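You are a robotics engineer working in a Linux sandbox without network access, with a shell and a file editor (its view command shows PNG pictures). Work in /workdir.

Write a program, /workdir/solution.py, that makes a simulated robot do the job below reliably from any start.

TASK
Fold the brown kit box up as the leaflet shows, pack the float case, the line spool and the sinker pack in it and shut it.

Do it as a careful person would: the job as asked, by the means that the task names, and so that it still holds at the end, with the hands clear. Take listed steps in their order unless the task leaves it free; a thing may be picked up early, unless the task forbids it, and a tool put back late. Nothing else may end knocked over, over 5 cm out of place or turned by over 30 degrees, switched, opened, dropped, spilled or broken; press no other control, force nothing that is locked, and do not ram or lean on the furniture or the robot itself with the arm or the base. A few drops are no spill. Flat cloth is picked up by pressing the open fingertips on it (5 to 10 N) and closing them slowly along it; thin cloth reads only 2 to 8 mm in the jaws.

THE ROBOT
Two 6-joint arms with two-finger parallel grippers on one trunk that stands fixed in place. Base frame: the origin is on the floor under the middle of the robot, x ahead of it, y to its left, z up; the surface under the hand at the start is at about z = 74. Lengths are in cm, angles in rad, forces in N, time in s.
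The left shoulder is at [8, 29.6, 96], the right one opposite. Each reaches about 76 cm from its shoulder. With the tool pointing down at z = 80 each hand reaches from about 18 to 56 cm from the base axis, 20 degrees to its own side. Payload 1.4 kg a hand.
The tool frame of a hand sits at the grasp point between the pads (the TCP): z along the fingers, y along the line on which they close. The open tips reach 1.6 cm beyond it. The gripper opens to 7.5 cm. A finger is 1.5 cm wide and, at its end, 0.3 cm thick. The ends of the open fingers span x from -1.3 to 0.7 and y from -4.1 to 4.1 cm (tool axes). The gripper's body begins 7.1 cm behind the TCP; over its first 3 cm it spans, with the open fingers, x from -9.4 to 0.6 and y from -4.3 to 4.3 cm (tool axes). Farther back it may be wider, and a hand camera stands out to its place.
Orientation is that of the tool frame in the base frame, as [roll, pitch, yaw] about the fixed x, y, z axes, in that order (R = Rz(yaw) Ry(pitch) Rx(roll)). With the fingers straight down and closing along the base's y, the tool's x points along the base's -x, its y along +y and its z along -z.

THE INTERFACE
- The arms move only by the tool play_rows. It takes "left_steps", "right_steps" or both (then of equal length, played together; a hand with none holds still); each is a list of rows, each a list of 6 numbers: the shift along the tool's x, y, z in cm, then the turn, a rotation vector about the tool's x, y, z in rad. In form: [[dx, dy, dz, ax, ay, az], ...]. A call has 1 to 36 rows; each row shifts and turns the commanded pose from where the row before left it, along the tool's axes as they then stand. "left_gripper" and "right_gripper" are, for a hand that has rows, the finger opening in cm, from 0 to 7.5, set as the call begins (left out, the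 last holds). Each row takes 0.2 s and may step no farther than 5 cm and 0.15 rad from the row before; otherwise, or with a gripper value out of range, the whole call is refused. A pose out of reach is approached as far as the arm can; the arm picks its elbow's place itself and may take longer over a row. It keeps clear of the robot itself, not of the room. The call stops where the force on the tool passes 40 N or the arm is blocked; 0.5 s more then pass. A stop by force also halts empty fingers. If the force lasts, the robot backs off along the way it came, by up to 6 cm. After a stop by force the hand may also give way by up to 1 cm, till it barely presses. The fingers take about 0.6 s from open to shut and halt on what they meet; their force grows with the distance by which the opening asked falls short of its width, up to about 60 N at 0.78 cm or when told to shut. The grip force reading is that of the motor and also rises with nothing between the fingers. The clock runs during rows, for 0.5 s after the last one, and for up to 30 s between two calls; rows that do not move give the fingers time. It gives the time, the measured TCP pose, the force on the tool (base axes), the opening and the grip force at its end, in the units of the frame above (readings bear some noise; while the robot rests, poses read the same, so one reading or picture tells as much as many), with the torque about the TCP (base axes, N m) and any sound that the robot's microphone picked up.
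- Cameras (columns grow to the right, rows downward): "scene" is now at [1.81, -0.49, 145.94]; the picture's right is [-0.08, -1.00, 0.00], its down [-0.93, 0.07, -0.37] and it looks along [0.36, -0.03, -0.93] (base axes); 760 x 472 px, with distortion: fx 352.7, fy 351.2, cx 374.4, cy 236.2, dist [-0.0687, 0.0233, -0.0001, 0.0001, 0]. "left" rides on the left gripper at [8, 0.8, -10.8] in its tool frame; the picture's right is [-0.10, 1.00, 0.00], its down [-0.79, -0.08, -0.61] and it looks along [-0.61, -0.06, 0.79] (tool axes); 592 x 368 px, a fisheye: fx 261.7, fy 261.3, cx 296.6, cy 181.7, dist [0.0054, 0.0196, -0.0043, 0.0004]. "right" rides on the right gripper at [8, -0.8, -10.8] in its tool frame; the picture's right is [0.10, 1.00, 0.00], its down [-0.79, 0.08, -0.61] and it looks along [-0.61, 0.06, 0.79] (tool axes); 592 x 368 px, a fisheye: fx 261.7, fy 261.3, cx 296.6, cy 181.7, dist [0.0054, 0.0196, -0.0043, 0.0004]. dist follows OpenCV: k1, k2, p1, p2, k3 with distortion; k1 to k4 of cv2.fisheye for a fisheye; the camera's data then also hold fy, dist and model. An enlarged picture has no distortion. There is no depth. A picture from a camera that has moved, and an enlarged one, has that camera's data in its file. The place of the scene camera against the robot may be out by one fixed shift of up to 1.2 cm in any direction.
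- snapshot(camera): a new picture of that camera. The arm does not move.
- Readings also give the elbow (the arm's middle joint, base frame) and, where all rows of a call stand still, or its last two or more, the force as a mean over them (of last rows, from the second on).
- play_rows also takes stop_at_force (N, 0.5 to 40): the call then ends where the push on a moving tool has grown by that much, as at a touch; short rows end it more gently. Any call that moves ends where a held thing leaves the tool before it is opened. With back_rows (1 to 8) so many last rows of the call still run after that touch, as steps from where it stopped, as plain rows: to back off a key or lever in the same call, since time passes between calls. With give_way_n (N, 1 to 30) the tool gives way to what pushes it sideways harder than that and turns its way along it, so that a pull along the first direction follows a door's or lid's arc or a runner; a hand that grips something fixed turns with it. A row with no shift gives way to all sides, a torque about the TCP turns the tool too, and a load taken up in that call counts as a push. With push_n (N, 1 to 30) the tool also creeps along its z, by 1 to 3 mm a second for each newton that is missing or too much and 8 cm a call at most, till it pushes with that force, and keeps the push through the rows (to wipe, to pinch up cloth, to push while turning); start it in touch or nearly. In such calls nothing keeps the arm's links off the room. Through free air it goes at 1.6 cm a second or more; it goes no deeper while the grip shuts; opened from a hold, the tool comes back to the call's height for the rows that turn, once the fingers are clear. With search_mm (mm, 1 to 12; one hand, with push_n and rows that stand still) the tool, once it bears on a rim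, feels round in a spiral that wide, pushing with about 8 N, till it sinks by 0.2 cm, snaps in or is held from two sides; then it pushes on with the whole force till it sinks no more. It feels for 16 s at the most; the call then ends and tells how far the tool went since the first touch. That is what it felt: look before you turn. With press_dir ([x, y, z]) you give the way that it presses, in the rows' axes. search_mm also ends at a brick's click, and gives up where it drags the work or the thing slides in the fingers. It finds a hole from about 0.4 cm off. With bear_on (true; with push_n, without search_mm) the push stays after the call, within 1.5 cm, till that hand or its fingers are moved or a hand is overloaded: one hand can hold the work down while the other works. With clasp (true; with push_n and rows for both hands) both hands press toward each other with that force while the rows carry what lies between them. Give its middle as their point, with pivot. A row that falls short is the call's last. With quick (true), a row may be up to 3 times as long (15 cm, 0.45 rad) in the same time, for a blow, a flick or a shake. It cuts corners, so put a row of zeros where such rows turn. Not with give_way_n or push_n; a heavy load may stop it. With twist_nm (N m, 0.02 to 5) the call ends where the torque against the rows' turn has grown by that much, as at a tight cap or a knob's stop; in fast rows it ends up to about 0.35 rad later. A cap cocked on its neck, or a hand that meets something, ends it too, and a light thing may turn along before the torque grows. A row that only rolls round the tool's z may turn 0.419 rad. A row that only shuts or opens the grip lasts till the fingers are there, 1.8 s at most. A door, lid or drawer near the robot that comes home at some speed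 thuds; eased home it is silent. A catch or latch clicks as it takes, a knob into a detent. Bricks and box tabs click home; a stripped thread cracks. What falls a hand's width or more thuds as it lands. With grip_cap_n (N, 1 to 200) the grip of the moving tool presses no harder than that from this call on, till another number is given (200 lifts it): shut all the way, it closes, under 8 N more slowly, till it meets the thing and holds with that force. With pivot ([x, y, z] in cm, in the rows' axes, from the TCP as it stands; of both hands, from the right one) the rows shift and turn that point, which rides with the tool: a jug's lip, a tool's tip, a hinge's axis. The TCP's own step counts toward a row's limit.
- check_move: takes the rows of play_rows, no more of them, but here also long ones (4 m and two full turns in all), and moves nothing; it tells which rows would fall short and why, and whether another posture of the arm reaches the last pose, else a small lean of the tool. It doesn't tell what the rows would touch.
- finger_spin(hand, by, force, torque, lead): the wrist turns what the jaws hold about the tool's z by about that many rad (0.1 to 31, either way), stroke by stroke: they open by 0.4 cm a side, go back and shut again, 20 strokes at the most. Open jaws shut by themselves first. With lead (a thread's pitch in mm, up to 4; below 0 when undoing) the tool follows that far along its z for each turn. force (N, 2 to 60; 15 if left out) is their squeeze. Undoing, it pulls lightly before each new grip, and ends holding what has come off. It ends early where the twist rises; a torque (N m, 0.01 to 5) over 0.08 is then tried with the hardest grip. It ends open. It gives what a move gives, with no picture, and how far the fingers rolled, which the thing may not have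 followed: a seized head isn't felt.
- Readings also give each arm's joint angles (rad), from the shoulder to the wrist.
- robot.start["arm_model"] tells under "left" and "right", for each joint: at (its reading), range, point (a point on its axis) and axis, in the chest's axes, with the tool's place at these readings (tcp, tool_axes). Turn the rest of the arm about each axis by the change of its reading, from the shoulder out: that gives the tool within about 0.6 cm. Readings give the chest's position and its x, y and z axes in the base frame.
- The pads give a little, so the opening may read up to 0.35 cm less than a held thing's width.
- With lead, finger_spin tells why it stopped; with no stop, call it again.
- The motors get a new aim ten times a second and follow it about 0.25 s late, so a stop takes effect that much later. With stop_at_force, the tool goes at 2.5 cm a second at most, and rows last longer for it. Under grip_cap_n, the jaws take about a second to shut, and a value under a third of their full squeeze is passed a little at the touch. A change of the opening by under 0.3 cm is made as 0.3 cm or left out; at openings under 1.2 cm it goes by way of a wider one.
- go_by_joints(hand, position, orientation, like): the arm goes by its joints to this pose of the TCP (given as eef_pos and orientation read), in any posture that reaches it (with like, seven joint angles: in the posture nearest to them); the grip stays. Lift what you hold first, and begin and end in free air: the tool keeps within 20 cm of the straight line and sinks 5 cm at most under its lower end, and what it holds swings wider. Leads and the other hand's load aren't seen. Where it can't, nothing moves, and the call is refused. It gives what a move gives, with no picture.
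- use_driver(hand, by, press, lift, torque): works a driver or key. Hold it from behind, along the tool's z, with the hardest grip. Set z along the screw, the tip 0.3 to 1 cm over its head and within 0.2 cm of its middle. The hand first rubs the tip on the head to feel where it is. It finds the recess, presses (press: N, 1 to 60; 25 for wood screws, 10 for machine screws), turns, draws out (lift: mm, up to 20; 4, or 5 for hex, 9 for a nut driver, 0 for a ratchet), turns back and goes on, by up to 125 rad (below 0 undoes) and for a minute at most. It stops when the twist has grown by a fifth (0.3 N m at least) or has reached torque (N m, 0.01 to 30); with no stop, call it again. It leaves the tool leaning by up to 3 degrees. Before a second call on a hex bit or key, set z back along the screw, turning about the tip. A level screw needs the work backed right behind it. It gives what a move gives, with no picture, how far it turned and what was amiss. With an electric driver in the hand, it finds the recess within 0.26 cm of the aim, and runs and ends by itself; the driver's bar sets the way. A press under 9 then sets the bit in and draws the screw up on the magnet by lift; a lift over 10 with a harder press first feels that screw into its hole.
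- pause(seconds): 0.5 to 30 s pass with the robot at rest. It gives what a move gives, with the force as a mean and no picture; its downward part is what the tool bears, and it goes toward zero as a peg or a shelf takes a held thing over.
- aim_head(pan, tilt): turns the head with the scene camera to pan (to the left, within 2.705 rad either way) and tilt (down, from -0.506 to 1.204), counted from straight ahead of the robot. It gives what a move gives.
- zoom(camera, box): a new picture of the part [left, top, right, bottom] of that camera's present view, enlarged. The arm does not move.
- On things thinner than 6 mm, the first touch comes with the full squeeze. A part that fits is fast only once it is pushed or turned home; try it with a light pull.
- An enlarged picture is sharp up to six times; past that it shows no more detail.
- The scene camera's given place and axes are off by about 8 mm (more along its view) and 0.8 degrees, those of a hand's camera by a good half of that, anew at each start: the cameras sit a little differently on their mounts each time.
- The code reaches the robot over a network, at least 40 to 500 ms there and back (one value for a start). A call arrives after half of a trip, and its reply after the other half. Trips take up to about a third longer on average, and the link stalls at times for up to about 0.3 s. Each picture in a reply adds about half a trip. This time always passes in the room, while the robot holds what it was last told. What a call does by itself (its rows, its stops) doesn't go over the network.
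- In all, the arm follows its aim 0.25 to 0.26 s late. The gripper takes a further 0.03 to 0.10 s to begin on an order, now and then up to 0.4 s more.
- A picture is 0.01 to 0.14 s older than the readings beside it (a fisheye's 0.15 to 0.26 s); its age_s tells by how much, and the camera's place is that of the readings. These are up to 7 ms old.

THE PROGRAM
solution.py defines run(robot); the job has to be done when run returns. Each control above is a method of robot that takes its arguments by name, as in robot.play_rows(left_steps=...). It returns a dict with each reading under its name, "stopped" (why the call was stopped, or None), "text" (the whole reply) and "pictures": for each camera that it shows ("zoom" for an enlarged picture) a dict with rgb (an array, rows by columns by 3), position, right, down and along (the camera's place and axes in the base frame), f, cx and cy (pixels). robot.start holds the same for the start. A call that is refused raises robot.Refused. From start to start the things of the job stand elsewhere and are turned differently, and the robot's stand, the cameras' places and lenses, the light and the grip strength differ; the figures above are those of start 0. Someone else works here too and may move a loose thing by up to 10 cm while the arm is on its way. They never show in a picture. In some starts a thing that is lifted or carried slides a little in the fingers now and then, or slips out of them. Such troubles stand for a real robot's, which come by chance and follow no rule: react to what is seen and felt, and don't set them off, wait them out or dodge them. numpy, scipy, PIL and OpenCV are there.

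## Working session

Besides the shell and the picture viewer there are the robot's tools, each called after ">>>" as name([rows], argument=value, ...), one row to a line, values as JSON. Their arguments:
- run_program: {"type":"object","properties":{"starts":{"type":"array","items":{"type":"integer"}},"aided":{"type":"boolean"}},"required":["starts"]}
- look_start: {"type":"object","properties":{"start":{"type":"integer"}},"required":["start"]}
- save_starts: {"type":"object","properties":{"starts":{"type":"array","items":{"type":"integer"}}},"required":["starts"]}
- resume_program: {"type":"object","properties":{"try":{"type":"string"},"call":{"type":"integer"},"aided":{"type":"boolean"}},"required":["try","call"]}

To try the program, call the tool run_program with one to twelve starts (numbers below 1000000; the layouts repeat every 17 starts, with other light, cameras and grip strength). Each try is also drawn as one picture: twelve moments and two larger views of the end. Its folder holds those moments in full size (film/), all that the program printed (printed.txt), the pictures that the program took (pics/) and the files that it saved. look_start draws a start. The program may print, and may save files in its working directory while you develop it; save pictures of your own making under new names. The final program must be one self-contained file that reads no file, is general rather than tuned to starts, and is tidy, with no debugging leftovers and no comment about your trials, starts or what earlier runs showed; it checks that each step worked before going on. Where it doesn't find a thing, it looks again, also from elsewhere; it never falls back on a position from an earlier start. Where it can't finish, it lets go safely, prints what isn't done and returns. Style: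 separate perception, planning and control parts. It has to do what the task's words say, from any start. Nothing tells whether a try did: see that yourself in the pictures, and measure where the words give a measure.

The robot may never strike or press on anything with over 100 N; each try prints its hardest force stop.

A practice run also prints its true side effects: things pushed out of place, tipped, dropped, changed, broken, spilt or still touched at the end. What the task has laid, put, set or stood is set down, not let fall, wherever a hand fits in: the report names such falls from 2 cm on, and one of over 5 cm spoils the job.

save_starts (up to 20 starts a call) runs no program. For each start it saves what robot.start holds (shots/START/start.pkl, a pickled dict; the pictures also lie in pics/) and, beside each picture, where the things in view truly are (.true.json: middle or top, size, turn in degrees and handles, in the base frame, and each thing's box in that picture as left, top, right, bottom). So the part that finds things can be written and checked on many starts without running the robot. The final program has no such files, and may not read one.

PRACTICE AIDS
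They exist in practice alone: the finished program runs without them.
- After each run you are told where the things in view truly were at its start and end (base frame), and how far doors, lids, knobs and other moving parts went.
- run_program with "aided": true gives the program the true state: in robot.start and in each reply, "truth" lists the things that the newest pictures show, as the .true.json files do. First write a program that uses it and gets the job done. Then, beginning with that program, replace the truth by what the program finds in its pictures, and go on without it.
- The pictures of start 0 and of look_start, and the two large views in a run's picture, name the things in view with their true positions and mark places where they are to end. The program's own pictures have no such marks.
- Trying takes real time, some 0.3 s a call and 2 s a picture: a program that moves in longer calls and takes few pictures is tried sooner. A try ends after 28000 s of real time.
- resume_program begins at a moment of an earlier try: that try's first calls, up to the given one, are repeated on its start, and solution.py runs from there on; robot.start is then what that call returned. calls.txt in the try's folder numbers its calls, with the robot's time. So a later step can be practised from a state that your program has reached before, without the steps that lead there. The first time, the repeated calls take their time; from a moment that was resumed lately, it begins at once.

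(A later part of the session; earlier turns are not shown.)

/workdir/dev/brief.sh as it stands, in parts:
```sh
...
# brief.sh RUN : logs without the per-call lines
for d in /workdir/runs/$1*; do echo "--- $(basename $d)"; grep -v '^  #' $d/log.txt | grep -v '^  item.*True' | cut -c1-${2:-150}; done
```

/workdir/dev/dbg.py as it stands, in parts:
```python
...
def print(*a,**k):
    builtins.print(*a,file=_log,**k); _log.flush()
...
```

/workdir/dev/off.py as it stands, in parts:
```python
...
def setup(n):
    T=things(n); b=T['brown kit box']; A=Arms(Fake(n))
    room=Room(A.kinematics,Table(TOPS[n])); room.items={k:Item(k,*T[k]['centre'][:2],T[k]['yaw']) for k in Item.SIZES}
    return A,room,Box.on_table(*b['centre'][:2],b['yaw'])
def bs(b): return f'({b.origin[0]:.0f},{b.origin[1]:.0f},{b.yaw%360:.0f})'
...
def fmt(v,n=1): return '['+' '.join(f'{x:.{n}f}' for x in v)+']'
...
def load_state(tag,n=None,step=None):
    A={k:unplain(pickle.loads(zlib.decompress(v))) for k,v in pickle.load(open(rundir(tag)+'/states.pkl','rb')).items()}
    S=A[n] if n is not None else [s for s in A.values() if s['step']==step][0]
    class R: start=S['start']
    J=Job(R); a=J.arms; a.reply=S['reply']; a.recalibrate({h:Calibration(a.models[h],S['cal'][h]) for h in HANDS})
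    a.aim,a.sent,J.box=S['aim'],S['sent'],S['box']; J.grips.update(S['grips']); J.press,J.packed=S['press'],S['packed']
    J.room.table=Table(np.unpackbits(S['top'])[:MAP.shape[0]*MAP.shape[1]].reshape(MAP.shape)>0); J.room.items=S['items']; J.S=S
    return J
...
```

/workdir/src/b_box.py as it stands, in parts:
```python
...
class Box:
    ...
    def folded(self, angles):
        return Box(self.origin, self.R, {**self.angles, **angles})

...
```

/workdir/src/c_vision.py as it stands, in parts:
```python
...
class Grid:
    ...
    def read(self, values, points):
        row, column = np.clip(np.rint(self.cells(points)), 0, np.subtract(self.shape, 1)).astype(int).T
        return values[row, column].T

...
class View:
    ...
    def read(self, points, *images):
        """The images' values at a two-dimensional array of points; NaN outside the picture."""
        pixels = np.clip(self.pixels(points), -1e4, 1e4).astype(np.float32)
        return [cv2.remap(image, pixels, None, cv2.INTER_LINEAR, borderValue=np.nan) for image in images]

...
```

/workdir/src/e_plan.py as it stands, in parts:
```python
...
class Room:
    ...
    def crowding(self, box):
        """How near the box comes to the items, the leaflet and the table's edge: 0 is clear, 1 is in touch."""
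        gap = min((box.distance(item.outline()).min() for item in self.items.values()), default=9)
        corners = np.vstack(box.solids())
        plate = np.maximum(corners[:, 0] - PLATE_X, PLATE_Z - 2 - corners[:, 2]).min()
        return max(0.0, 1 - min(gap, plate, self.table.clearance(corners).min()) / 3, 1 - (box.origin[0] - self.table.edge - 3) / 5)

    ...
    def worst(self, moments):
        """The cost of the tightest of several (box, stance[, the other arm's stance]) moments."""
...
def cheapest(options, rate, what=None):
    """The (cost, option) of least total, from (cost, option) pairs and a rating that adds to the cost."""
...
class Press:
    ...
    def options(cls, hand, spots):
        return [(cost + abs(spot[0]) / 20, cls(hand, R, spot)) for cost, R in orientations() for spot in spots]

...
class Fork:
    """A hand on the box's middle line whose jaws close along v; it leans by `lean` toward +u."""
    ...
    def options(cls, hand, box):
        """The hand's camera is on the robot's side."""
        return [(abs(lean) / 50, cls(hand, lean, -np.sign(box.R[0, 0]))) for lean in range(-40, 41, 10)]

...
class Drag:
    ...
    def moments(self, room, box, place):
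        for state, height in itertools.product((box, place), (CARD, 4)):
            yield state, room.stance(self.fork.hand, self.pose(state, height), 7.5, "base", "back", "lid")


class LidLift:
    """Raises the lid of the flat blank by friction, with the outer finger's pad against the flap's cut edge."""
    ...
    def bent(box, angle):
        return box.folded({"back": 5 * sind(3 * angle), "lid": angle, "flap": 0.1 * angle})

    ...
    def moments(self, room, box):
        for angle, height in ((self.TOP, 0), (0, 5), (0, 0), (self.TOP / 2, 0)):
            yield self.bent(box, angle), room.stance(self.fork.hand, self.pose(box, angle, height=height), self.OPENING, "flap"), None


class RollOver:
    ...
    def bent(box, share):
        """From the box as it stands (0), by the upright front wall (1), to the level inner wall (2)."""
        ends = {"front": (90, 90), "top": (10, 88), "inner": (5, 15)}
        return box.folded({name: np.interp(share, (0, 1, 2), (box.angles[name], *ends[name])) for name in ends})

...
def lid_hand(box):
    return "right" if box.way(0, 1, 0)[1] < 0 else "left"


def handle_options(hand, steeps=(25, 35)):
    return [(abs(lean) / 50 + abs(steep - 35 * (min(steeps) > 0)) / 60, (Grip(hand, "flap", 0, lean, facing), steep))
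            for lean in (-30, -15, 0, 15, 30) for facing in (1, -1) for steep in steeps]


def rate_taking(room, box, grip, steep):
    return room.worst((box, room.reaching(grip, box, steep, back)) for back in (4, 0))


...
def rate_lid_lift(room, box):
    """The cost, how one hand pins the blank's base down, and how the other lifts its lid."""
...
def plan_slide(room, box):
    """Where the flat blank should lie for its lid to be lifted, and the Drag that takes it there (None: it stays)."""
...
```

>>> run_program(starts=[1,2,12,14], aided=true)

```text
start 1: the program ran to its end; ended at 948 s after 600 calls; force stops 2, the hardest at 40 N; side effects: none; picture: runs/058_start1/film.png
truly, at the start (base frame, cm): brown kit box middle [51.3, 1.3, 74.1], turned 150.0 degrees; float case middle [47.9, 36.2, 74.9], turned -22.0 degrees; brown kit box inside top [51.3, 1.2, 74.3], turned 150.0 degrees; line spool middle [61.2, 34.4, 74.8], turned -76.0 degrees; sinker pack middle [52.6, -32.9, 74.9], turned -75.0 degrees; brown kit box lid flap middle [36.0, -25.2, 74.1], turned to 0.0 degrees (shut 90.0, open 0.0); yellow core pin middle [51.0, -70.9, 75.5], turned -90.0 degrees; brown kit box left lid wing middle [49.5, -22.2, 74.1], turned to 0.0 degrees (shut 90.0, open 0.0); blue core pin middle [51.0, -75.3, 75.5], turned -90.0 degrees; brown kit box lid middle [40.9, -16.8, 74.1], turned to -0.0 degrees (shut 90.0, open 0.0); red core pin middle [51.0, -79.7, 75.4], turned -90.0 degrees; pin board middle [55.7, -75.3, 75.0], turned -90.0 degrees; brown kit box right lid wing middle [31.9, -12.0, 74.1], turned to 0.0 degrees (shut 90.0, open 0.0); brown kit box left back ear middle [55.7, -13.5, 74.1], turned to 0.0 degrees (shut 90.0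, open 0.0)
truly, at the end (base frame, cm): brown kit box middle [39.5, -3.9, 74.2], turned -179.0 degrees; float case middle [47.9, 36.2, 74.9], turned -22.0 degrees; brown kit box inside top [39.5, -4.1, 74.3], turned -179.0 degrees; line spool middle [61.2, 34.4, 74.8], turned -76.0 degrees; sinker pack middle [52.6, -32.9, 74.9], turned -75.0 degrees; brown kit box lid flap middle [40.2, -33.7, 79.2], turned to 20.1 degrees (shut 90.0, open 0.0); brown kit box right lid wing middle [29.8, -25.2, 76.2], turned to 1.2 degrees (shut 90.0, open 0.0); brown kit box lid middle [40.0, -24.6, 76.1], turned to 14.5 degrees (shut 90.0, open 0.0); brown kit box right back ear middle [32.5, -11.9, 77.7], turned to 91.3 degrees (shut 90.0, open 0.0); brown kit box left lid wing middle [50.2, -24.7, 76.2], turned to -0.0 degrees (shut 90.0, open 0.0); brown kit box back wall middle [39.7, -14.6, 74.2], turned to -0.0 degrees (shut 90.0, open 0.0); brown kit box inner wall middle [39.2, 6.9, 82.0], turned to 1.2 degrees (shut 90.0, open 0.0); brown kit box wall top middle [39.2, 6.1, 79.3], turned to 1.0 degrees (shut 90.0, open 0.0); brown kit box left back ear middle [46.8, -11.8, 77.6], turned to 85.5 degrees (shut 90.0, open 0.0); brown kit box right side middle [29.7, -4.2, 76.5], turned to 64.8 degrees (shut 90.0, open 0.0); brown kit box right front ear middle [32.2, 3.5, 77.7], turned to 94.3 degrees (shut 90.0, open 0.0)
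truly, parts that move: brown kit box lid flap turns from 90 (shut) to 0 (open) degrees: 0 at the start, 0 to 39.7 on the way, 20.1 at the end; brown kit box left lid wing turns from 90 (shut) to 0 (open) degrees: 0 at the start, 0 to 0 on the way, -0 at the end; brown kit box lid turns from 90 (shut) to 0 (open) degrees: -0 at the start, -0 to 48.8 on the way, 14.5 at the end; brown kit box right lid wing turns from 90 (shut) to 0 (open) degrees: 0 at the start, 0 to 8.7 on the way, 1.2 at the end; brown kit box left back ear turns from 90 (shut) to 0 (open) degrees: 0 at the start, -11.4 to 155.9 on the way, 85.5 at the end; brown kit box right front ear turns from 90 (shut) to 0 (open) degrees: -0 at the start, -7.1 to 161.4 on the way, 94.3 at the end; brown kit box right side turns from 90 (shut) to 0 (open) degrees: 0 at the start, 0 to 139.6 on the way, 64.8 at the end; brown kit box front wall turns from 90 (shut) to 0 (open) degrees: -0 at the start, -1.4 to 124.3 on the way, 70.2 at the end

start 2: the program ran to its end; ended at 764 s after 447 calls; force stops 3, the hardest at 40 N; side effects: none; picture: runs/058_start2/film.png
truly, at the start (base frame, cm): brown kit box middle [39.8, 14.8, 74.1], turned -165.0 degrees; float case middle [35.1, 45.5, 74.9], turned -11.0 degrees; brown kit box inside top [39.8, 14.6, 74.3], turned -165.0 degrees; line spool middle [54.0, 44.6, 74.8], turned -86.0 degrees; sinker pack middle [39.2, -22.9, 74.9], turned -73.0 degrees; brown kit box right back ear middle [31.6, 1.7, 74.1], turned to 0.0 degrees (shut 90.0, open 0.0); brown kit box right lid wing middle [35.3, -8.3, 74.1], turned to 0.0 degrees (shut 90.0, open 0.0); brown kit box right side middle [28.9, 12.0, 74.1], turned to 0.0 degrees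 (shut 90.0, open 0.0); brown kit box back wall middle [42.4, 4.4, 74.1], turned to -0.0 degrees (shut 90.0, open 0.0); brown kit box lid middle [45.0, -5.5, 74.1], turned to 0.0 degrees (shut 90.0, open 0.0); brown kit box right front ear middle [26.2, 22.4, 74.1], turned to -0.0 degrees (shut 90.0, open 0.0); brown kit box lid flap middle [47.5, -14.9, 74.1], turned to 0.0 degrees (shut 90.0, open 0.0); brown kit box left back ear middle [53.3, 7.3, 74.1], turned to 0.0 degrees (shut 90.0, open 0.0); brown kit box front wall middle [37.1, 25.2, 74.1], turned to -0.0 degrees (shut 90.0, open 0.0); brown kit box left lid wing middle [54.9, -3.2, 74.1], turned to 0.0 degrees (shut 90.0, open 0.0); brown kit box left side middle [50.6, 17.6, 74.1], turned to 0.0 degrees (shut 90.0, open 0.0)
truly, at the end (base frame, cm): brown kit box middle [35.7, -2.3, 74.2], turned -179.0 degrees; float case middle [35.1, 45.5, 74.9], turned -11.0 degrees; brown kit box inside top [35.7, -2.5, 74.3], turned -179.0 degrees; line spool middle [54.0, 44.6, 74.8], turned -86.0 degrees; sinker pack middle [39.2, -34.9, 74.9], turned 179.0 degrees; brown kit box lid flap middle [36.2, -32.1, 79.1], turned to 19.8 degrees (shut 90.0, open 0.0); brown kit box right lid wing middle [25.9, -23.5, 76.2], turned to 1.3 degrees (shut 90.0, open 0.0); brown kit box lid middle [36.1, -23.0, 76.0], turned to 14.3 degrees (shut 90.0, open 0.0); yellow core pin middle [41.0, -60.9, 75.5], turned -90.0 degrees; blue core pin middle [41.0, -65.3, 75.5], turned -90.0 degrees; brown kit box left lid wing middle [46.2, -23.1, 76.1], turned to 0.0 degrees (shut 90.0, open 0.0); brown kit box right back ear middle [28.1, -10.1, 77.9], turned to 91.9 degrees (shut 90.0, open 0.0); brown kit box inner wall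 middle [35.5, 8.1, 82.2], turned to 1.1 degrees (shut 90.0, open 0.0); red core pin middle [41.0, -69.7, 75.4], turned -90.0 degrees; brown kit box back wall middle [35.9, -13.0, 74.1], turned to -0.0 degrees (shut 90.0, open 0.0); brown kit box wall top middle [35.5, 7.4, 79.4], turned to 1.0 degrees (shut 90.0, open 0.0)
truly, parts that move: brown kit box right back ear turns from 90 (shut) to 0 (open) degrees: 0 at the start, -6.8 to 156 on the way, 91.9 at the end; brown kit box right lid wing turns from 90 (shut) to 0 (open) degrees: 0 at the start, 0 to 2.2 on the way, 1.3 at the end; brown kit box right side turns from 90 (shut) to 0 (open) degrees: 0 at the start, 0 to 139.1 on the way, 55.6 at the end; brown kit box back wall turns from 90 (shut) to 0 (open) degrees: -0 at the start, -2.4 to 1.2 on the way, -0 at the end; brown kit box lid turns from 90 (shut) to 0 (open) degrees: 0 at the start, 0 to 48.8 on the way, 14.3 at the end; brown kit box right front ear turns from 90 (shut) to 0 (open) degrees: -0 at the start, -6.6 to 161.2 on the way, 94 at the end; brown kit box lid flap turns from 90 (shut) to 0 (open) degrees: 0 at the start, 0 to 39.6 on the way, 19.8 at the end; brown kit box left back ear turns from 90 (shut) to 0 (open) degrees: 0 at the start, -13 to 155.2 on the way, 91.2 at the end

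start 12: the program ran to its end; ended at 950 s after 540 calls; force stops 2, the hardest at 40 N; side effects: none; picture: runs/058_start12/film.png
truly, at the start (base frame, cm): brown kit box middle [34.9, -3.6, 74.1], turned 180.0 degrees; float case middle [29.1, 26.4, 74.9], turned -36.0 degrees; brown kit box inside top [34.9, -3.8, 74.3], turned 180.0 degrees; line spool middle [47.8, 24.2, 74.8], turned -56.0 degrees; sinker pack middle [33.8, -42.4, 74.9], turned -78.0 degrees; brown kit box inner wall middle [35.0, 12.9, 74.1], turned to -0.0 degrees (shut 90.0, open 0.0); brown kit box wall top middle [35.0, 10.0, 74.1], turned to -0.0 degrees (shut 90.0, open 0.0); brown kit box front wall middle [34.9, 7.1, 74.1], turned to -0.0 degrees (shut 90.0, open 0.0); brown kit box right front ear middle [23.7, 7.2, 74.1], turned to -0.0 degrees (shut 90.0, open 0.0); brown kit box right back ear middle [23.7, -14.2, 74.1], turned to 0.0 degrees (shut 90.0, open 0.0); brown kit box right side middle [23.7, -3.6, 74.1], turned to 0.0 degrees (shut 90.0, open 0.0); brown kit box left front ear middle [46.1, 7.1, 74.1], turned to -0.0 degrees (shut 90.0, open 0.0); brown kit box back wall middle [34.9, -14.3, 74.1], turned to -0.0 degrees (shut 90.0, open 0.0); brown kit box right lid wing middle [24.7, -24.8, 74.1], turned to 0.0 degrees (shut 90.0, open 0.0); brown kit box left side middle [46.1, -3.6, 74.1], turned to 0.0 degrees (shut 90.0, open 0.0); brown kit box lid middle [34.9, -24.5, 74.1], turned to 0.0 degrees (shut 90.0, open 0.0)
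truly, at the end (base frame, cm): brown kit box middle [35.8, -6.1, 74.2], turned 180.0 degrees; float case middle [29.1, 26.4, 74.9], turned -36.0 degrees; brown kit box inside top [35.8, -6.3, 74.3], turned 180.0 degrees; line spool middle [47.8, 24.2, 74.8], turned -56.0 degrees; sinker pack middle [33.8, -42.4, 74.9], turned -78.0 degrees; brown kit box lid flap middle [35.7, -36.0, 79.2], turned to 20.1 degrees (shut 90.0, open 0.0); brown kit box right lid wing middle [25.6, -27.1, 76.2], turned to 1.2 degrees (shut 90.0, open 0.0); brown kit box lid middle [35.8, -26.8, 76.1], turned to 14.5 degrees (shut 90.0, open 0.0); brown kit box left lid wing middle [45.9, -27.2, 76.1], turned to -0.0 degrees (shut 90.0, open 0.0); brown kit box right back ear middle [28.7, -13.9, 77.6], turned to 91.6 degrees (shut 90.0, open 0.0); brown kit box back wall middle [35.8, -16.9, 74.1], turned to -0.0 degrees (shut 90.0, open 0.0); brown kit box left back ear middle [42.8, -13.9, 77.6], turned to 91.2 degrees (shut 90.0, open 0.0); brown kit box right side middle [26.1, -6.1, 76.5], turned to 65.9 degrees (shut 90.0, open 0.0); brown kit box inner wall middle [35.9, 4.7, 82.0], turned to 1.2 degrees (shut 90.0, open 0.0); teal t-shirt middle [62.9, -46.9, 77.8], its own corners (two of the hem, then the upper outer ends) [[72.6, -43.7, 74.7], [63.3, -43.4, 74.5], [56.0, -39.7, 74.8], [66.3, -56.4, 74.5]], the middle of its top edge [53.4, -50.9, 75.5], 23% lying open
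truly, parts that move: brown kit box inner wall turns from 90 (shut) to 0 (open) degrees: -0 at the start, -0.1 to 11.8 on the way, 1.2 at the end; brown kit box wall top turns from 90 (shut) to 0 (open) degrees: -0 at the start, -0.1 to 12.3 on the way, 1.2 at the end; brown kit box front wall turns from 90 (shut) to 0 (open) degrees: -0 at the start, -1.1 to 122.7 on the way, 70.2 at the end; brown kit box right front ear turns from 90 (shut) to 0 (open) degrees: -0 at the start, -6.3 to 160.5 on the way, 93.9 at the end; brown kit box right back ear turns from 90 (shut) to 0 (open) degrees: 0 at the start, -6.5 to 155.5 on the way, 91.6 at the end; brown kit box right side turns from 90 (shut) to 0 (open) degrees: 0 at the start, 0 to 138.9 on the way, 65.9 at the end; brown kit box left front ear turns from 90 (shut) to 0 (open) degrees: -0 at the start, -11.1 to 160.6 on the way, 93.8 at the end; brown kit box back wall turns from 90 (shut) to 0 (open) degrees: -0 at the start, -2.3 to 3.6 on the way, -0 at the end

start 14: the program ran to its end; ended at 199 s after 117 calls; force stops 1, the hardest at 40 N; side effects: none; picture: runs/058_start14/film.png
truly, at the start (base frame, cm): brown kit box middle [37.2, 13.1, 74.1], turned 149.0 degrees; float case middle [28.5, 46.6, 74.9], turned -23.0 degrees; brown kit box inside top [37.2, 13.0, 74.3], turned 149.0 degrees; line spool middle [48.3, 46.6, 74.8], turned -92.0 degrees; sinker pack middle [35.5, -22.8, 74.9], turned -106.0 degrees; brown kit box back wall middle [31.7, 3.9, 74.1], turned to -0.0 degrees (shut 90.0, open 0.0); brown kit box lid middle [26.5, -4.8, 74.1], turned to 0.0 degrees (shut 90.0, open 0.0); brown kit box right lid wing middle [17.6, 0.1, 74.1], turned to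 0.0 degrees (shut 90.0, open 0.0); brown kit box right back ear middle [22.2, 9.7, 74.1], turned to 0.0 degrees (shut 90.0, open 0.0); brown kit box right front ear middle [33.1, 28.1, 74.1], turned to -0.0 degrees (shut 90.0, open 0.0); brown kit box left lid wing middle [35.1, -10.3, 74.1], turned to 0.0 degrees (shut 90.0, open 0.0); brown kit box left back ear middle [41.4, -1.8, 74.1], turned to 0.0 degrees (shut 90.0, open 0.0); brown kit box lid flap middle [21.5, -13.2, 74.1], turned to 0.0 degrees (shut 90.0, open 0.0); brown kit box right side middle [27.6, 18.9, 74.1], turned to 0.0 degrees (shut 90.0, open 0.0); brown kit box left side middle [46.9, 7.4, 74.1], turned to -0.0 degrees (shut 90.0, open 0.0); brown kit box wall top middle [44.2, 24.8, 74.1], turned to -0.0 degrees (shut 90.0, open 0.0)
truly, at the end (base frame, cm): brown kit box middle [36.6, 6.3, 74.2], turned 154.0 degrees; float case middle [28.5, 46.6, 74.9], turned -23.0 degrees; brown kit box inside top [36.5, 6.1, 74.3], turned 154.0 degrees; line spool middle [48.3, 46.6, 74.8], turned -92.0 degrees; sinker pack middle [35.6, -34.5, 74.9], turned 179.0 degrees; yellow core pin middle [36.0, -60.9, 75.5], turned -90.0 degrees; brown kit box lid flap middle [23.2, -21.3, 74.1], turned to 0.0 degrees (shut 90.0, open 0.0); brown kit box right front ear middle [31.2, 20.8, 74.2], turned to 0.0 degrees (shut 90.0, open 0.0); blue core pin middle [36.0, -65.3, 75.5], turned -90.0 degrees; brown kit box left lid wing middle [36.5, -17.3, 74.2], turned to 0.0 degrees (shut 90.0, open 0.0); red core pin middle [36.0, -69.7, 75.4], turned -90.0 degrees; brown kit box inner wall middle [43.7, 21.1, 74.2], turned to -0.0 degrees (shut 90.0, open 0.0); pin board middle [40.7, -65.3, 75.0], turned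 -90.0 degrees; brown kit box wall top middle [42.5, 18.6, 74.2], turned to -0.0 degrees (shut 90.0, open 0.0); brown kit box lid middle [27.5, -12.5, 74.2], turned to -0.0 degrees (shut 90.0, open 0.0); brown kit box right side middle [26.5, 11.2, 74.2], turned to 0.0 degrees (shut 90.0, open 0.0)
truly, parts that move: brown kit box back wall turns from 90 (shut) to 0 (open) degrees: -0 at the start, -0 to -0 on the way, 0 at the end; brown kit box lid turns from 90 (shut) to 0 (open) degrees: 0 at the start, 0 to 0 on the way, -0 at the end; brown kit box right lid wing turns from 90 (shut) to 0 (open) degrees: 0 at the start, 0 to 0 on the way, 0 at the end; brown kit box right back ear turns from 90 (shut) to 0 (open) degrees: 0 at the start, 0 to 0 on the way, 0 at the end; brown kit box right front ear turns from 90 (shut) to 0 (open) degrees: -0 at the start, -0 to -0 on the way, 0 at the end; brown kit box left lid wing turns from 90 (shut) to 0 (open) degrees: 0 at the start, 0 to 0 on the way, 0 at the end; brown kit box left back ear turns from 90 (shut) to 0 (open) degrees: 0 at the start, 0 to 0 on the way, 0 at the end; brown kit box lid flap turns from 90 (shut) to 0 (open) degrees: 0 at the start, 0 to 0 on the way, 0 at the end
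```

```bash
cd /workdir && cat > dev/tr.sh <<'E'
#!/bin/bash
# tr.sh RUN : troubles, with the step they happened in
for d in /workdir/runs/$1*; do echo "--- $(basename $d)"; awk '/^== /{s=$0; shown=0; next} /^(trouble|not done|END|File|[A-Za-z]*Error)/ || (/^!!/ && !/held thing/) {if(!shown && !/^END/){print substr(s,1,60); shown=1}; print "   " substr($0,1,170)}' $d/log.txt; done
E
chmod +x dev/tr.sh; dev/tr.sh 058
```

```text
--- 058_start1
== 2 fold side wall +1 #42 75s (51.3,1.6,150)  B[51.3 1.3]15
   trouble: the lid has not come up
   trouble: the lid has not come up
== 10 lock the inner wall #252 447s (39.5,0.5,180) F=50 T=1 
   !! 324 stopped in row 3 (left hand): the force on the tool passed its limit at 40 N (the readings are from after the  [0 2 0] [-0 -0 1]
   trouble: stopped in row 3 (left hand): the force on the tool passed its limit at 40 N (the readings are from after the stop); the commanded pose is now the measured one
   trouble: the tabs have not clicked
   !! 481 stopped in row 3 (left hand): the force on the tool passed its limit at 40 N (the readings are from after the  [-0 1 -1] [-0 0 -0]
   trouble: stopped in row 3 (left hand): the force on the tool passed its limit at 40 N (the readings are from after the stop); the commanded pose is now the measured one
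   trouble: the tabs have not clicked
   not done: lock the inner wall; fold the back wall; fold wing+; fold wing-; fold the flap; put the box ready for packing; pack the float case; pack the line spool; pack th
   END 600 948s cpu 30 F=70 T=1 I=1 L=14 fl=20 s+=65 w+=1 fe+=94 be+=91 s-=66 fe-=96 be-=86 B[39.5 -3.9]181
--- 058_start12
== 10 lock the inner wall #192 402s (36.1,-1.4,180) F=49 T=1
   !! 220 stopped in row 3 (left hand): the force on the tool passed its limit at 40 N (the readings are from after the  [0 1 0] [0 0 1]
   trouble: stopped in row 3 (left hand): the force on the tool passed its limit at 40 N (the readings are from after the stop); the commanded pose is now the measured one
   trouble: the tabs have not clicked
   !! 421 stopped in row 3 (left hand): the force on the tool passed its limit at 40 N (the readings are from after the  [0 0 -0] [-1 -0 -0]
   trouble: stopped in row 3 (left hand): the force on the tool passed its limit at 40 N (the readings are from after the stop); the commanded pose is now the measured one
   trouble: the tabs have not clicked
   not done: lock the inner wall; fold the back wall; fold wing+; fold wing-; fold the flap; put the box ready for packing; pack the float case; pack the line spool; pack th
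   END 540 950s cpu 27 F=70 T=1 I=1 L=14 fl=20 s+=66 w+=1 fe+=94 be+=92 s-=67 fe-=94 be-=91 B[35.8 -6.1]180
--- 058_start14
== 2 fold side wall +1 #55 110s (37.1,13.1,149)  B[37.2 13.1
   trouble: no way to lift the lid
   trouble: no way to lift the lid
   !! 97 stopped in row 6 (left hand): the force on the tool passed its limit at 40 N (the readings are from after the  [-0 0 -1] [-1 -0 1]
   trouble: stopped in row 6 (left hand): the force on the tool passed its limit at 40 N (the readings are from after the stop); the commanded pose is now the measured one
   trouble: no way to lift the lid
   not done: fold side wall +1; fold side wall -1; fold front ear+; fold front ear-; set the box down; fold back ear+; fold back ear-; fold the front wall; lock the inner wa
   END 117 199s cpu 10  B[36.6 6.3]154
--- 058_start2
== 10 lock the inner wall #214 412s (35.9,3.2,180) F=50 T=1 
   trouble: the tabs have not clicked
   !! 377 stopped in row 3 (left hand): the force on the tool passed its limit at 40 N (the readings are from after the  [0 -0 -0] [0 0 -0]
   trouble: stopped in row 3 (left hand): the force on the tool passed its limit at 40 N (the readings are from after the stop); the commanded pose is now the measured one
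   !! 421 stopped in row 3 (left hand): the force on the tool passed its limit at 40 N (the readings are from after the  [-0 -0 0] [-1 -0 -0]
   trouble: stopped in row 3 (left hand): the force on the tool passed its limit at 40 N (the readings are from after the stop); the commanded pose is now the measured one
   !! 441 stopped in row 27 (left hand): the force on the tool passed its limit at 40 N (the readings are from after the [1 0 -0] [0 -0 -0]
   trouble: stopped in row 27 (left hand): the force on the tool passed its limit at 40 N (the readings are from after the stop); the commanded pose is now the measured one
   not done: lock the inner wall; fold the back wall; fold wing+; fold wing-; fold the flap; put the box ready for packing; pack the float case; pack the line spool; pack th
   END 447 764s cpu 30 F=74 T=1 I=1 L=14 fl=20 s+=56 w+=1 fe+=94 be+=92 s-=56 fe-=94 be-=91 B[35.7 -2.3]181
```

```bash
cd /workdir && for s in 1 12; do echo "--- $s"; awk '/^== 9/{f=1} f{print} /trouble/{if(f)exit}' runs/058_start$s/log.txt | cut -c1-135 | grep -v "^ look" | sed -n '1p;14,27p'; done
```

```text
--- 1
== 9 fold the front wall #225 409s (39.4,0.4,180) B=-1 L=13 fl=20 s+=83 w+=1 fe+=85 be+=92 s-=84 fe-=84 be-=92 B[39.3 0.3]180
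  #244 429s r5[-2.8 2.3 1.1] F[0 -1 -1] w0.0/43 
  #245 431s r5[-1.8 3.1 -0.1] F[0 -1 -20] w0.0/43 F=13 I=11 B[39.4 0.2]180
  #246 435s l16[0.0 -7.7 8.4] F[-4 2 2] w0.2/56 F=88 T=10 I=9 fe+=89 s-=82 fe-=89 B[39.5 0.2]180
  #248 445s l8[-0.0 -12.3 7.6] F[1 -1 1] w0.2/56 F=59 T=5 I=5 fe+=85 fe-=85
  #249 446s l1[-0.0 -12.4 7.5] F[0 0 0] w4.0/0 F=52 T=1 I=1
  #250 447s l3[0.3 -14.3 11.7] F[-0 -1 0] w4.0/0 F=50
== 10 lock the inner wall #252 447s (39.5,0.5,180) F=50 T=1 I=1 L=14 fl=20 s+=82 w+=1 fe+=85 be+=92 s-=82 fe-=85 be-=92 B[39.5 0.2]180
  #253 450s l8[-0.1 -17.3 2.1] F[-1 -0 -1] w4.3/0 
  #256 456s l27[0.2 -9.1 3.8] F[0 3 -15] w4.4/3 F=104 T=5 s+=70 fe+=149 s-=69 fe-=146 B[39.4 0.2]180
  #258 461s l3[1.3 -10.3 0.9] F[-0 5 4] w4.2/0 F=92 T=1 s+=68 fe+=95 s-=67 fe-=95 B[39.5 0.2]180
  #259 462s l3[1.2 -10.2 1.2] F[-1 6 -2] w3.7/0 F=94 fe+=101 fe-=101
  #260 464s l3[1.2 -9.9 1.4] F[-2 7 -4] w3.4/0 F=100 T=6 I=4 s+=66 fe+=121 s-=66 fe-=120
  #261 465s l3[1.3 -9.4 1.6] F[-3 6 -4] w2.9/0 F=108 s+=64 fe+=150 s-=64 fe-=150
  #262 466s l3[0.6 -9.5 2.2] F[2 1 2] w2.2/0 F=103 fe+=129 fe-=129
--- 12
== 9 fold the front wall #165 359s (36.2,-1.5,180) B=-1 L=13 fl=20 s+=77 w+=1 fe+=85 be+=92 s-=84 fe-=84 be-=91 B[36.0 -1.5]180
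  #184 383s r5[-0.5 2.5 1.1] F[-0 -0 0] w0.0/39 
  #185 384s r4[0.9 3.8 -0.3] F[1 -0 -19] w0.0/40 F=12
  #186 388s l16[0.2 -7.5 8.3] F[-3 4 0] w0.2/51 F=88 T=10 I=9 fe+=89 fe-=89
  #188 399s l8[0.0 -12.2 7.4] F[-0 -2 3] w0.2/51 F=59 T=5 I=5 fe+=85 fe-=85
  #189 400s l1[0.1 -12.3 7.5] F[0 1 0] w4.0/0 F=52 T=1 I=2
  #190 402s l3[0.1 -14.1 11.8] F[-0 0 0] w4.0/0 F=49
== 10 lock the inner wall #192 402s (36.1,-1.4,180) F=49 T=1 I=1 L=14 fl=20 s+=77 w+=1 fe+=85 be+=92 s-=82 fe-=85 be-=92 B[36.0 -1.4]17
  #193 405s l8[0.1 -17.2 1.9] F[-1 -0 -0] w4.3/0 
  #196 412s l27[0.2 -9.0 3.9] F[-0 3 -16] w4.4/3 F=104 T=5 s+=71 fe+=149 s-=70 fe-=144
  #198 417s l3[0.3 -8.2 4.1] F[-2 8 -6] w4.3/0 F=108 T=6 s+=65 fe+=152 s-=65 fe-=152
  #199 419s l3[0.3 -7.9 4.3] F[0 8 -13] w3.8/0 F=112 s+=61 fe+=154 s-=61 fe-=154
  #200 420s l3[0.2 -7.2 4.3] F[-3 7 -15] w3.3/0 F=118 s+=54 fe+=159 s-=54 fe-=158
  #201 422s l3[0.2 -6.8 4.4] F[-1 3 -14] w3.0/0 F=122 s+=48 fe+=160 s-=48 fe-=161
  #202 423s l3[0.0 -6.7 4.5] F[-2 0 -9] w2.2/0 T=3 s+=45 fe+=156 s-=45 fe-=156
```

```bash
cd /workdir && awk '/^== 2/{f=1} f{print} /^== 3/{exit}' runs/058_start14/log.txt | cut -c1-135 | grep -v "item" | head -16; echo; awk '/^== 2/{f=1} f{print} /^== 3/{exit}' runs/058_start1/log.txt | cut -c1-135 | grep -v "item" | head -18
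```

```text
== 2 fold side wall +1 #55 110s (37.1,13.1,149)  B[37.2 13.1]149
  #56 114s l13[0.1 3.3 4.1] F[-0 -0 1] w7.5/0 
 look #59 mis0 err [0.0 0.1 0.0][0 0 0] w++4 | prior [0.1 0.1 0.0][0 0 0] 
  #60 118s l7[0.0 3.2 0.1] F[-0 -1 -8] w7.5/0 
  #61 123s l22[-0.7 5.8 0.1] F[-0 -0 -8] w7.5/0  B[37.9 8.8]151
  #62 124s l3[-0.9 5.9 5.0] F[-0 -0 -0] w7.5/0 
 look #65 mis0 err [-0.1 0.1 0.0][0 0 0]  | prior [0.3 3.4 0.0][0 0 29] 
trouble: no way to lift the lid
  #66 126s l1[-0.9 5.9 5.0] F[0 -1 0] w7.5/0 
  #67 128s l3[-0.7 5.9 9.4] F[0 1 0] w7.5/0 
  #68 129s r1[-19.0 39.3 8.3] F[1 0 0] w5.2/0 
  #69 130s r3[-19.0 39.3 12.8] F[1 -1 1] w5.2/0 
  #70 134s l14[28.4 -22.2 24.8] F[1 0 0] w7.5/0 
  #71 136s r7[-12.3 51.3 24.6] F[-1 1 0] w5.2/0 B=-3 L=4
 look #74 mis3 err [0.0 0.0 0.0][-0 -0 0] I-4 w++6 | prior [-0.0 0.1 0.0][0 0 0] L-4
  #76 142s l14[-0.4 3.1 4.2] F[-1 0 0] w7.5/0 B=-0 L=0

== 2 fold side wall +1 #42 75s (51.3,1.6,150)  B[51.3 1.3]150
  #43 81s l18[-0.3 -0.6 3.2] F[-1 -1 -0] w0.0/43 
 look #46 mis0 err [0.1 -0.1 0.0][-0 -0 0]  | prior [0.1 -0.2 0.0][0 0 -0] 
  #47 84s l5[-0.4 -0.5 0.8] F[0 -0 0] w0.0/43 
  #48 85s l5[0.9 -0.5 -0.6] F[-1 -1 -22] w0.0/43 
  #49 89s r13[-0.3 32.3 4.4] F[-1 -0 0] w3.0/0 
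 look #51 mis0 err [0.2 -0.0 0.0][0 -0 -0]  | prior [0.1 -0.1 0.0][0 0 -0] 
  #52 91s r6[-0.0 32.6 0.3] F[-0 -1 -9] w3.0/0 
  #53 93s r6[-1.8 25.9 2.2] F[1 1 0] w3.0/0 
  #54 94s r2[-2.3 26.0 2.6] F[-0 -0 1] w3.0/0 
  #55 99s r24[-0.8 20.3 13.0] F[-2 -3 1] w3.0/0 
  #56 102s r10[-0.4 31.3 12.5] F[1 1 0] w3.0/0 
  #57 104s l3[0.3 -0.5 0.3] F[-3 0 0] w0.0/43 
  #58 105s l3[1.0 -0.5 4.3] F[-2 0 0] w0.0/43 
 look #61 mis0 err [0.1 -0.0 0.0][0 0 0]  | prior [0.2 -0.0 0.0][0 0 0] L+13
trouble: the lid has not come up
  #62 106s l1[1.0 -0.5 4.4] F[0 -0 0] w0.0/43 
  #63 108s l3[2.3 0.4 8.5] F[-1 -0 -0] w0.0/43 
```

```bash
cd /workdir && awk '/^== 2/{f=1} f{print} /^== 3/{exit}' runs/058_start14/log.txt | cut -c1-135 | grep -v "item" | sed -n '17,22p;32,42p'; echo; awk '/^== 2/{f=1} f{print} /^== 3/{exit}' runs/058_start1/log.txt | cut -c1-135 | grep -A3 " r6\[" | grep -v "^--" | head -16; grep -h -A2 "l22\[\|r22\[" runs/054_start0/log.txt | head -3 | cut -c1-120
```

```text
 look #79 mis0 err [-0.0 0.1 0.0][-0 0 0] B-4 L+6 w++4 | prior [0.0 0.1 0.0][0 0 0] I-4 L+5 w
  #80 146s l7[-0.1 3.0 0.0] F[2 -0 -10] w7.5/0 
  #81 151s l22[0.6 4.3 0.1] F[-0 -0 -10] w7.5/0  B[38.1 7.1]152
  #82 152s l3[0.5 4.2 5.0] F[-0 -0 0] w7.5/0 
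 look #85 mis0 err [-0.0 -0.0 0.0][-0 0 0] I-4 L+5 w++4 | prior [1.4 1.9 0.0][0 0 28] I-4 L+5 
trouble: no way to lift the lid
  #98 170s l1[-0.0 3.1 0.2] F[0 1 -0] w7.5/0 
  #99 171s l4[0.0 3.1 4.5] F[-1 -0 1] w7.5/0 
  #100 175s l14[28.8 -24.2 24.5] F[-0 0 0] w7.5/0 
 look #103 mis2 err [-0.0 0.1 0.0][-0 -0 0] T+4 I-8 L+4 w++4 | prior [-0.1 0.1 0.0][0 0 0] I-5 L+5
  #105 181s l14[-0.1 3.3 4.0] F[-1 0 1] w7.5/0 
 look #108 mis2 err [-0.1 0.1 0.0][-0 0 0] T+4 I-7 L+5 | prior [0.0 0.0 0.0][0 0 0] T+4 I-8 L
  #109 184s l7[0.0 3.2 0.0] F[0 -0 -8] w7.5/0 
  #110 190s l22[1.6 4.3 0.1] F[-1 1 -7] w7.5/0  B[36.6 6.3]154
  #111 191s l3[1.4 4.3 5.0] F[-0 -0 2] w7.5/0 
 look #114 mis0 err [-0.0 0.1 0.0][0 0 0] T+4 I-8 L+4 | prior [3.1 1.8 0.0][0 0 26] T+4 I-8 
trouble: no way to lift the lid

  #52 91s r6[-0.0 32.6 0.3] F[-0 -1 -9] w3.0/0 
  #53 93s r6[-1.8 25.9 2.2] F[1 1 0] w3.0/0 
  #54 94s r2[-2.3 26.0 2.6] F[-0 -0 1] w3.0/0 
  #55 99s r24[-0.8 20.3 13.0] F[-2 -3 1] w3.0/0 
  #56 102s r10[-0.4 31.3 12.5] F[1 1 0] w3.0/0 
  #81 133s r6[-0.1 32.6 0.3] F[-1 -1 -9] w3.0/0 
  #82 135s r6[-1.7 25.9 2.3] F[2 2 0] w3.0/0 
  #83 136s r2[-2.1 26.0 2.5] F[-0 -0 0] w3.0/0 
  #84 141s r24[-0.8 20.3 13.0] F[-1 -1 0] w3.0/0 
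  #85 144s r10[-0.6 31.3 12.7] F[1 -1 1] w3.0/0 
  #110 175s r6[-0.1 32.6 0.3] F[-1 -1 -8] w3.0/0 
  #111 176s r6[-0.2 31.1 0.5] F[-1 -9 -5] w3.1/5  B[51.4 1.4]150
  #112 178s r2[-0.3 31.1 0.5] F[-0 -7 -0] w3.0/3 
  #113 183s r24[-0.2 24.3 14.3] F[0 -7 -5] w3.0/3 L=49 fl=4
  #114 186s r10[-0.5 31.6 12.7] F[-0 -1 0] w3.0/0 L=17 fl=1
  #39 89s r22[30.4 43.2 24.4] F[-0 0 1] w7.5/0  B[31.6 10.2]207
 cal misfits [1.2 0.6 0.9 1.3 0.5 0.8 0.8 1.0 1.6 0.9 1.4 1.3 1.3 1.0] err [-0.1 -0.1 0.0][0 0 0]  [-0.2 0.1 0.6 3.1 -1.
  item #42 float  0.63 True [36.3 37.4] 342 true [36.0 37.2 74.9] -15.0
```

```bash
cd /workdir && for s in 2 12; do grep "^== " runs/058_start$s/log.txt | sed -n '4,11p' | grep -o "^== [0-9]*\|s[+-]=[0-9]*" | tr '\n' ' '; echo; done; for r in 054_start0 054_start3 054_start8 054_start15 058_start2 058_start12; do grep -h -m1 -A2 "[lr]6\[.* 3[0-9]\.[0-9] .*w3.0" runs/$r/log.txt | cut -c1-90 | head -2; done
```

```text
== 3 s+=82 s-=1 == 4 s+=81 s-=84 == 5 s+=82 s-=84 == 6 s+=82 s-=84 == 7 s+=82 s-=84 == 8 s+=81 s-=84 == 9 s+=81 s-=85 == 10 s+=80 s-=84 
== 3 s+=82 s-=1 == 4 s+=81 s-=84 == 5 s+=78 s-=83 == 6 s+=78 s-=83 == 7 s+=78 s-=83 == 8 s+=77 s-=83 == 9 s+=77 s-=84 == 10 s+=77 s-=82 
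  #80 149s r6[0.1 31.1 0.4] F[-4 -9 -8] w3.0/3 
  #81 150s r2[-0.1 31.1 0.5] F[-1 -8 -0] w3.0/4 
  #52 100s r6[0.0 32.3 0.0] F[-2 0 -5] w3.0/0 
  #53 102s r6[0.0 31.0 0.1] F[-1 -9 -3] w3.1/5 
  #53 94s r6[0.5 31.0 0.4] F[-4 -9 -4] w3.0/4 
  #54 95s r2[0.3 31.0 0.5] F[-1 -7 -0] w3.0/3 
  #52 106s l6[0.5 32.5 0.1] F[0 -1 -5] w3.0/0 
  #53 108s l6[0.3 30.9 0.2] F[1 -8 -3] w3.0/4  B[45.2 -8.2]349
  #72 136s r6[-0.7 32.7 4.9] F[-0 1 0] w3.0/0 
 look #74 mis0 err [-0.0 -0.1 -0.0][0 -0 0]  | prior [-0.0 0.1 0.0][0 0 0] 
```

```bash
cd /workdir && awk '/^== 2/{f=1} f{print} /^== 3/{exit}' runs/054_start0/log.txt | cut -c1-135 | head -9; python3 - <<'E'
exec(open('/workdir/dev/off.py').read())
J=load_state('058_start14',step=2); print(J.room.table.edge,J.room.table.back,{k:fmt(i.centre[:2]) for k,i in J.room.items.items()})
p,d=plan_slide(J.room,J.box); print(bs(p),d.fork,d.v)
for n in range(17):
    A,room,box=setup(n)
    if rate_lid_lift(room,box)[0]>=9:
        b=box; hand=lid_hand(b); print(n,bs(box),room.table.edge,'crowd',[round(room.crowding(LidLift.bent(b,a)),2) for a in (0,20,32,44)],'fork',cheapest(Fork.options(hand,b),lambda f:room.worst(LidLift(f).moments(room,b)))[0],'handle',cheapest(handle_options(hand),lambda o:rate_taking(room,b.folded({'lid':17}),*o))[0])
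E
```

```text
== 2 fold side wall +1 #42 89s (31.7,10.4,207)  B[31.6 10.2]207
  #43 96s l16[-0.1 2.9 4.0] F[-0 0 -0] w7.5/0 
 look #46 mis3 err [-0.1 -0.1 0.0][-0 -0 -0]  | prior [-0.1 -0.1 0.0][0 0 -0] 
  #47 99s l7[-0.2 2.6 -0.0] F[0 0 -9] w7.5/0  B[31.7 10.2]207
  #48 104s l22[-1.1 4.4 -0.1] F[2 0 -9] w7.5/0  B[33.3 9.6]204
  #49 106s l3[-1.2 4.4 5.0] F[-1 3 -0] w7.5/0 
 look #52 mis0 err [-0.1 -0.1 -0.0][0 -0 -0]  | prior [-2.2 1.6 0.0][0 0 -24] 
trouble: no way to lift the lid
  #53 108s l1[-1.2 4.5 5.1] F[-0 -0 -1] w7.5/0 
18.5 59.5 {'float case': '[28.3 46.6]', 'line spool': '[48.2 46.6]', 'sinker pack': '[35.4 -34.8]'}
(36,6,180) left fork lean 0 facing 1.0 3
9 (33,15,162) 18.5 crowd [0.0, np.float64(0.1), np.float64(0.76), np.float64(0.76)] fork 9.0 handle 9.0
14 (37,13,149) 16.5 crowd [0.0, np.float64(0.1), np.float64(1.04), np.float64(0.61)] fork 9.0 handle 9.0
16 (46,18,210) 25.5 crowd [np.float64(1.5), np.float64(0.92), np.float64(0.51), np.float64(0.45)] fork 0.8228834568903352 handle 9.0
```

```bash
cd /workdir; ls; wc -l src/*; ls dev | head -80; cat dev/b.sh
```

```text
dev
old
pics
runs
shots
solution.py
src
start0
tmp
   103 src/a_geom.py
   129 src/b_box.py
   366 src/c_vision.py
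   120 src/d_kin.py
   781 src/e_plan.py
   114 src/f_arm.py
    32 src/g_eyes.py
   208 src/h_job.py
   131 src/i_seeing.py
   369 src/j_steps.py
    28 src/k_run.py
  2381 total
addcal.py
b.sh
brief.sh
data.py
dbg.py
e1.py
e2.py
e3.py
e4.py
e5.py
e6.py
e7.py
e8.py
e9.py
ed.py
fake.py
kin0.py
last.sh
lib0.py
mont.py
off.py
start0.py
t1.py
t10.py
t11.py
t12.py
t13.py
t14.py
t15.py
t16.py
t17.py
t18.py
t19.py
t2.py
t20.py
t21.py
t22.py
t23.py
t24.py
t25.py
t26.py
t27.py
t28.py
t29.py
t3.py
t30.py
t31.py
t32.py
t33.py
t34.py
t35.py
t36.py
t37.py
t38.py
t39.py
t4.py
t40.py
t5.py
t6.py
t7.py
t8.py
t9.py
tops.pkl
tr.sh
util.py
vis0.py
x1.py
x10.py
x11.py
x12.py
x13.py
x2.py
x3.py
x4.py
x5.py
x6.py
x7.py
x8.py
x9.py
#!/bin/bash
# b.sh [experiment|-] [run call]
cd /workdir
python3 - "$2" "$3" > tmp/state.py <<'P'
import sys,pickle,glob
if sys.argv[1]:
    d=glob.glob('runs/'+sys.argv[1]+'*')[0]; n=int(sys.argv[2])
    print('STATE =',repr((n,pickle.load(open(d+'/states.pkl','rb'))[n])))
else: print('STATE = None')
P
X="$1"; [ -z "$X" -o "$X" = "-" ] && X=/dev/null
cat src/[a-z]_*.py tmp/state.py dev/dbg.py "$X" > solution.py; python3 -c "import ast;ast.parse(open('solution.py').read())"
```

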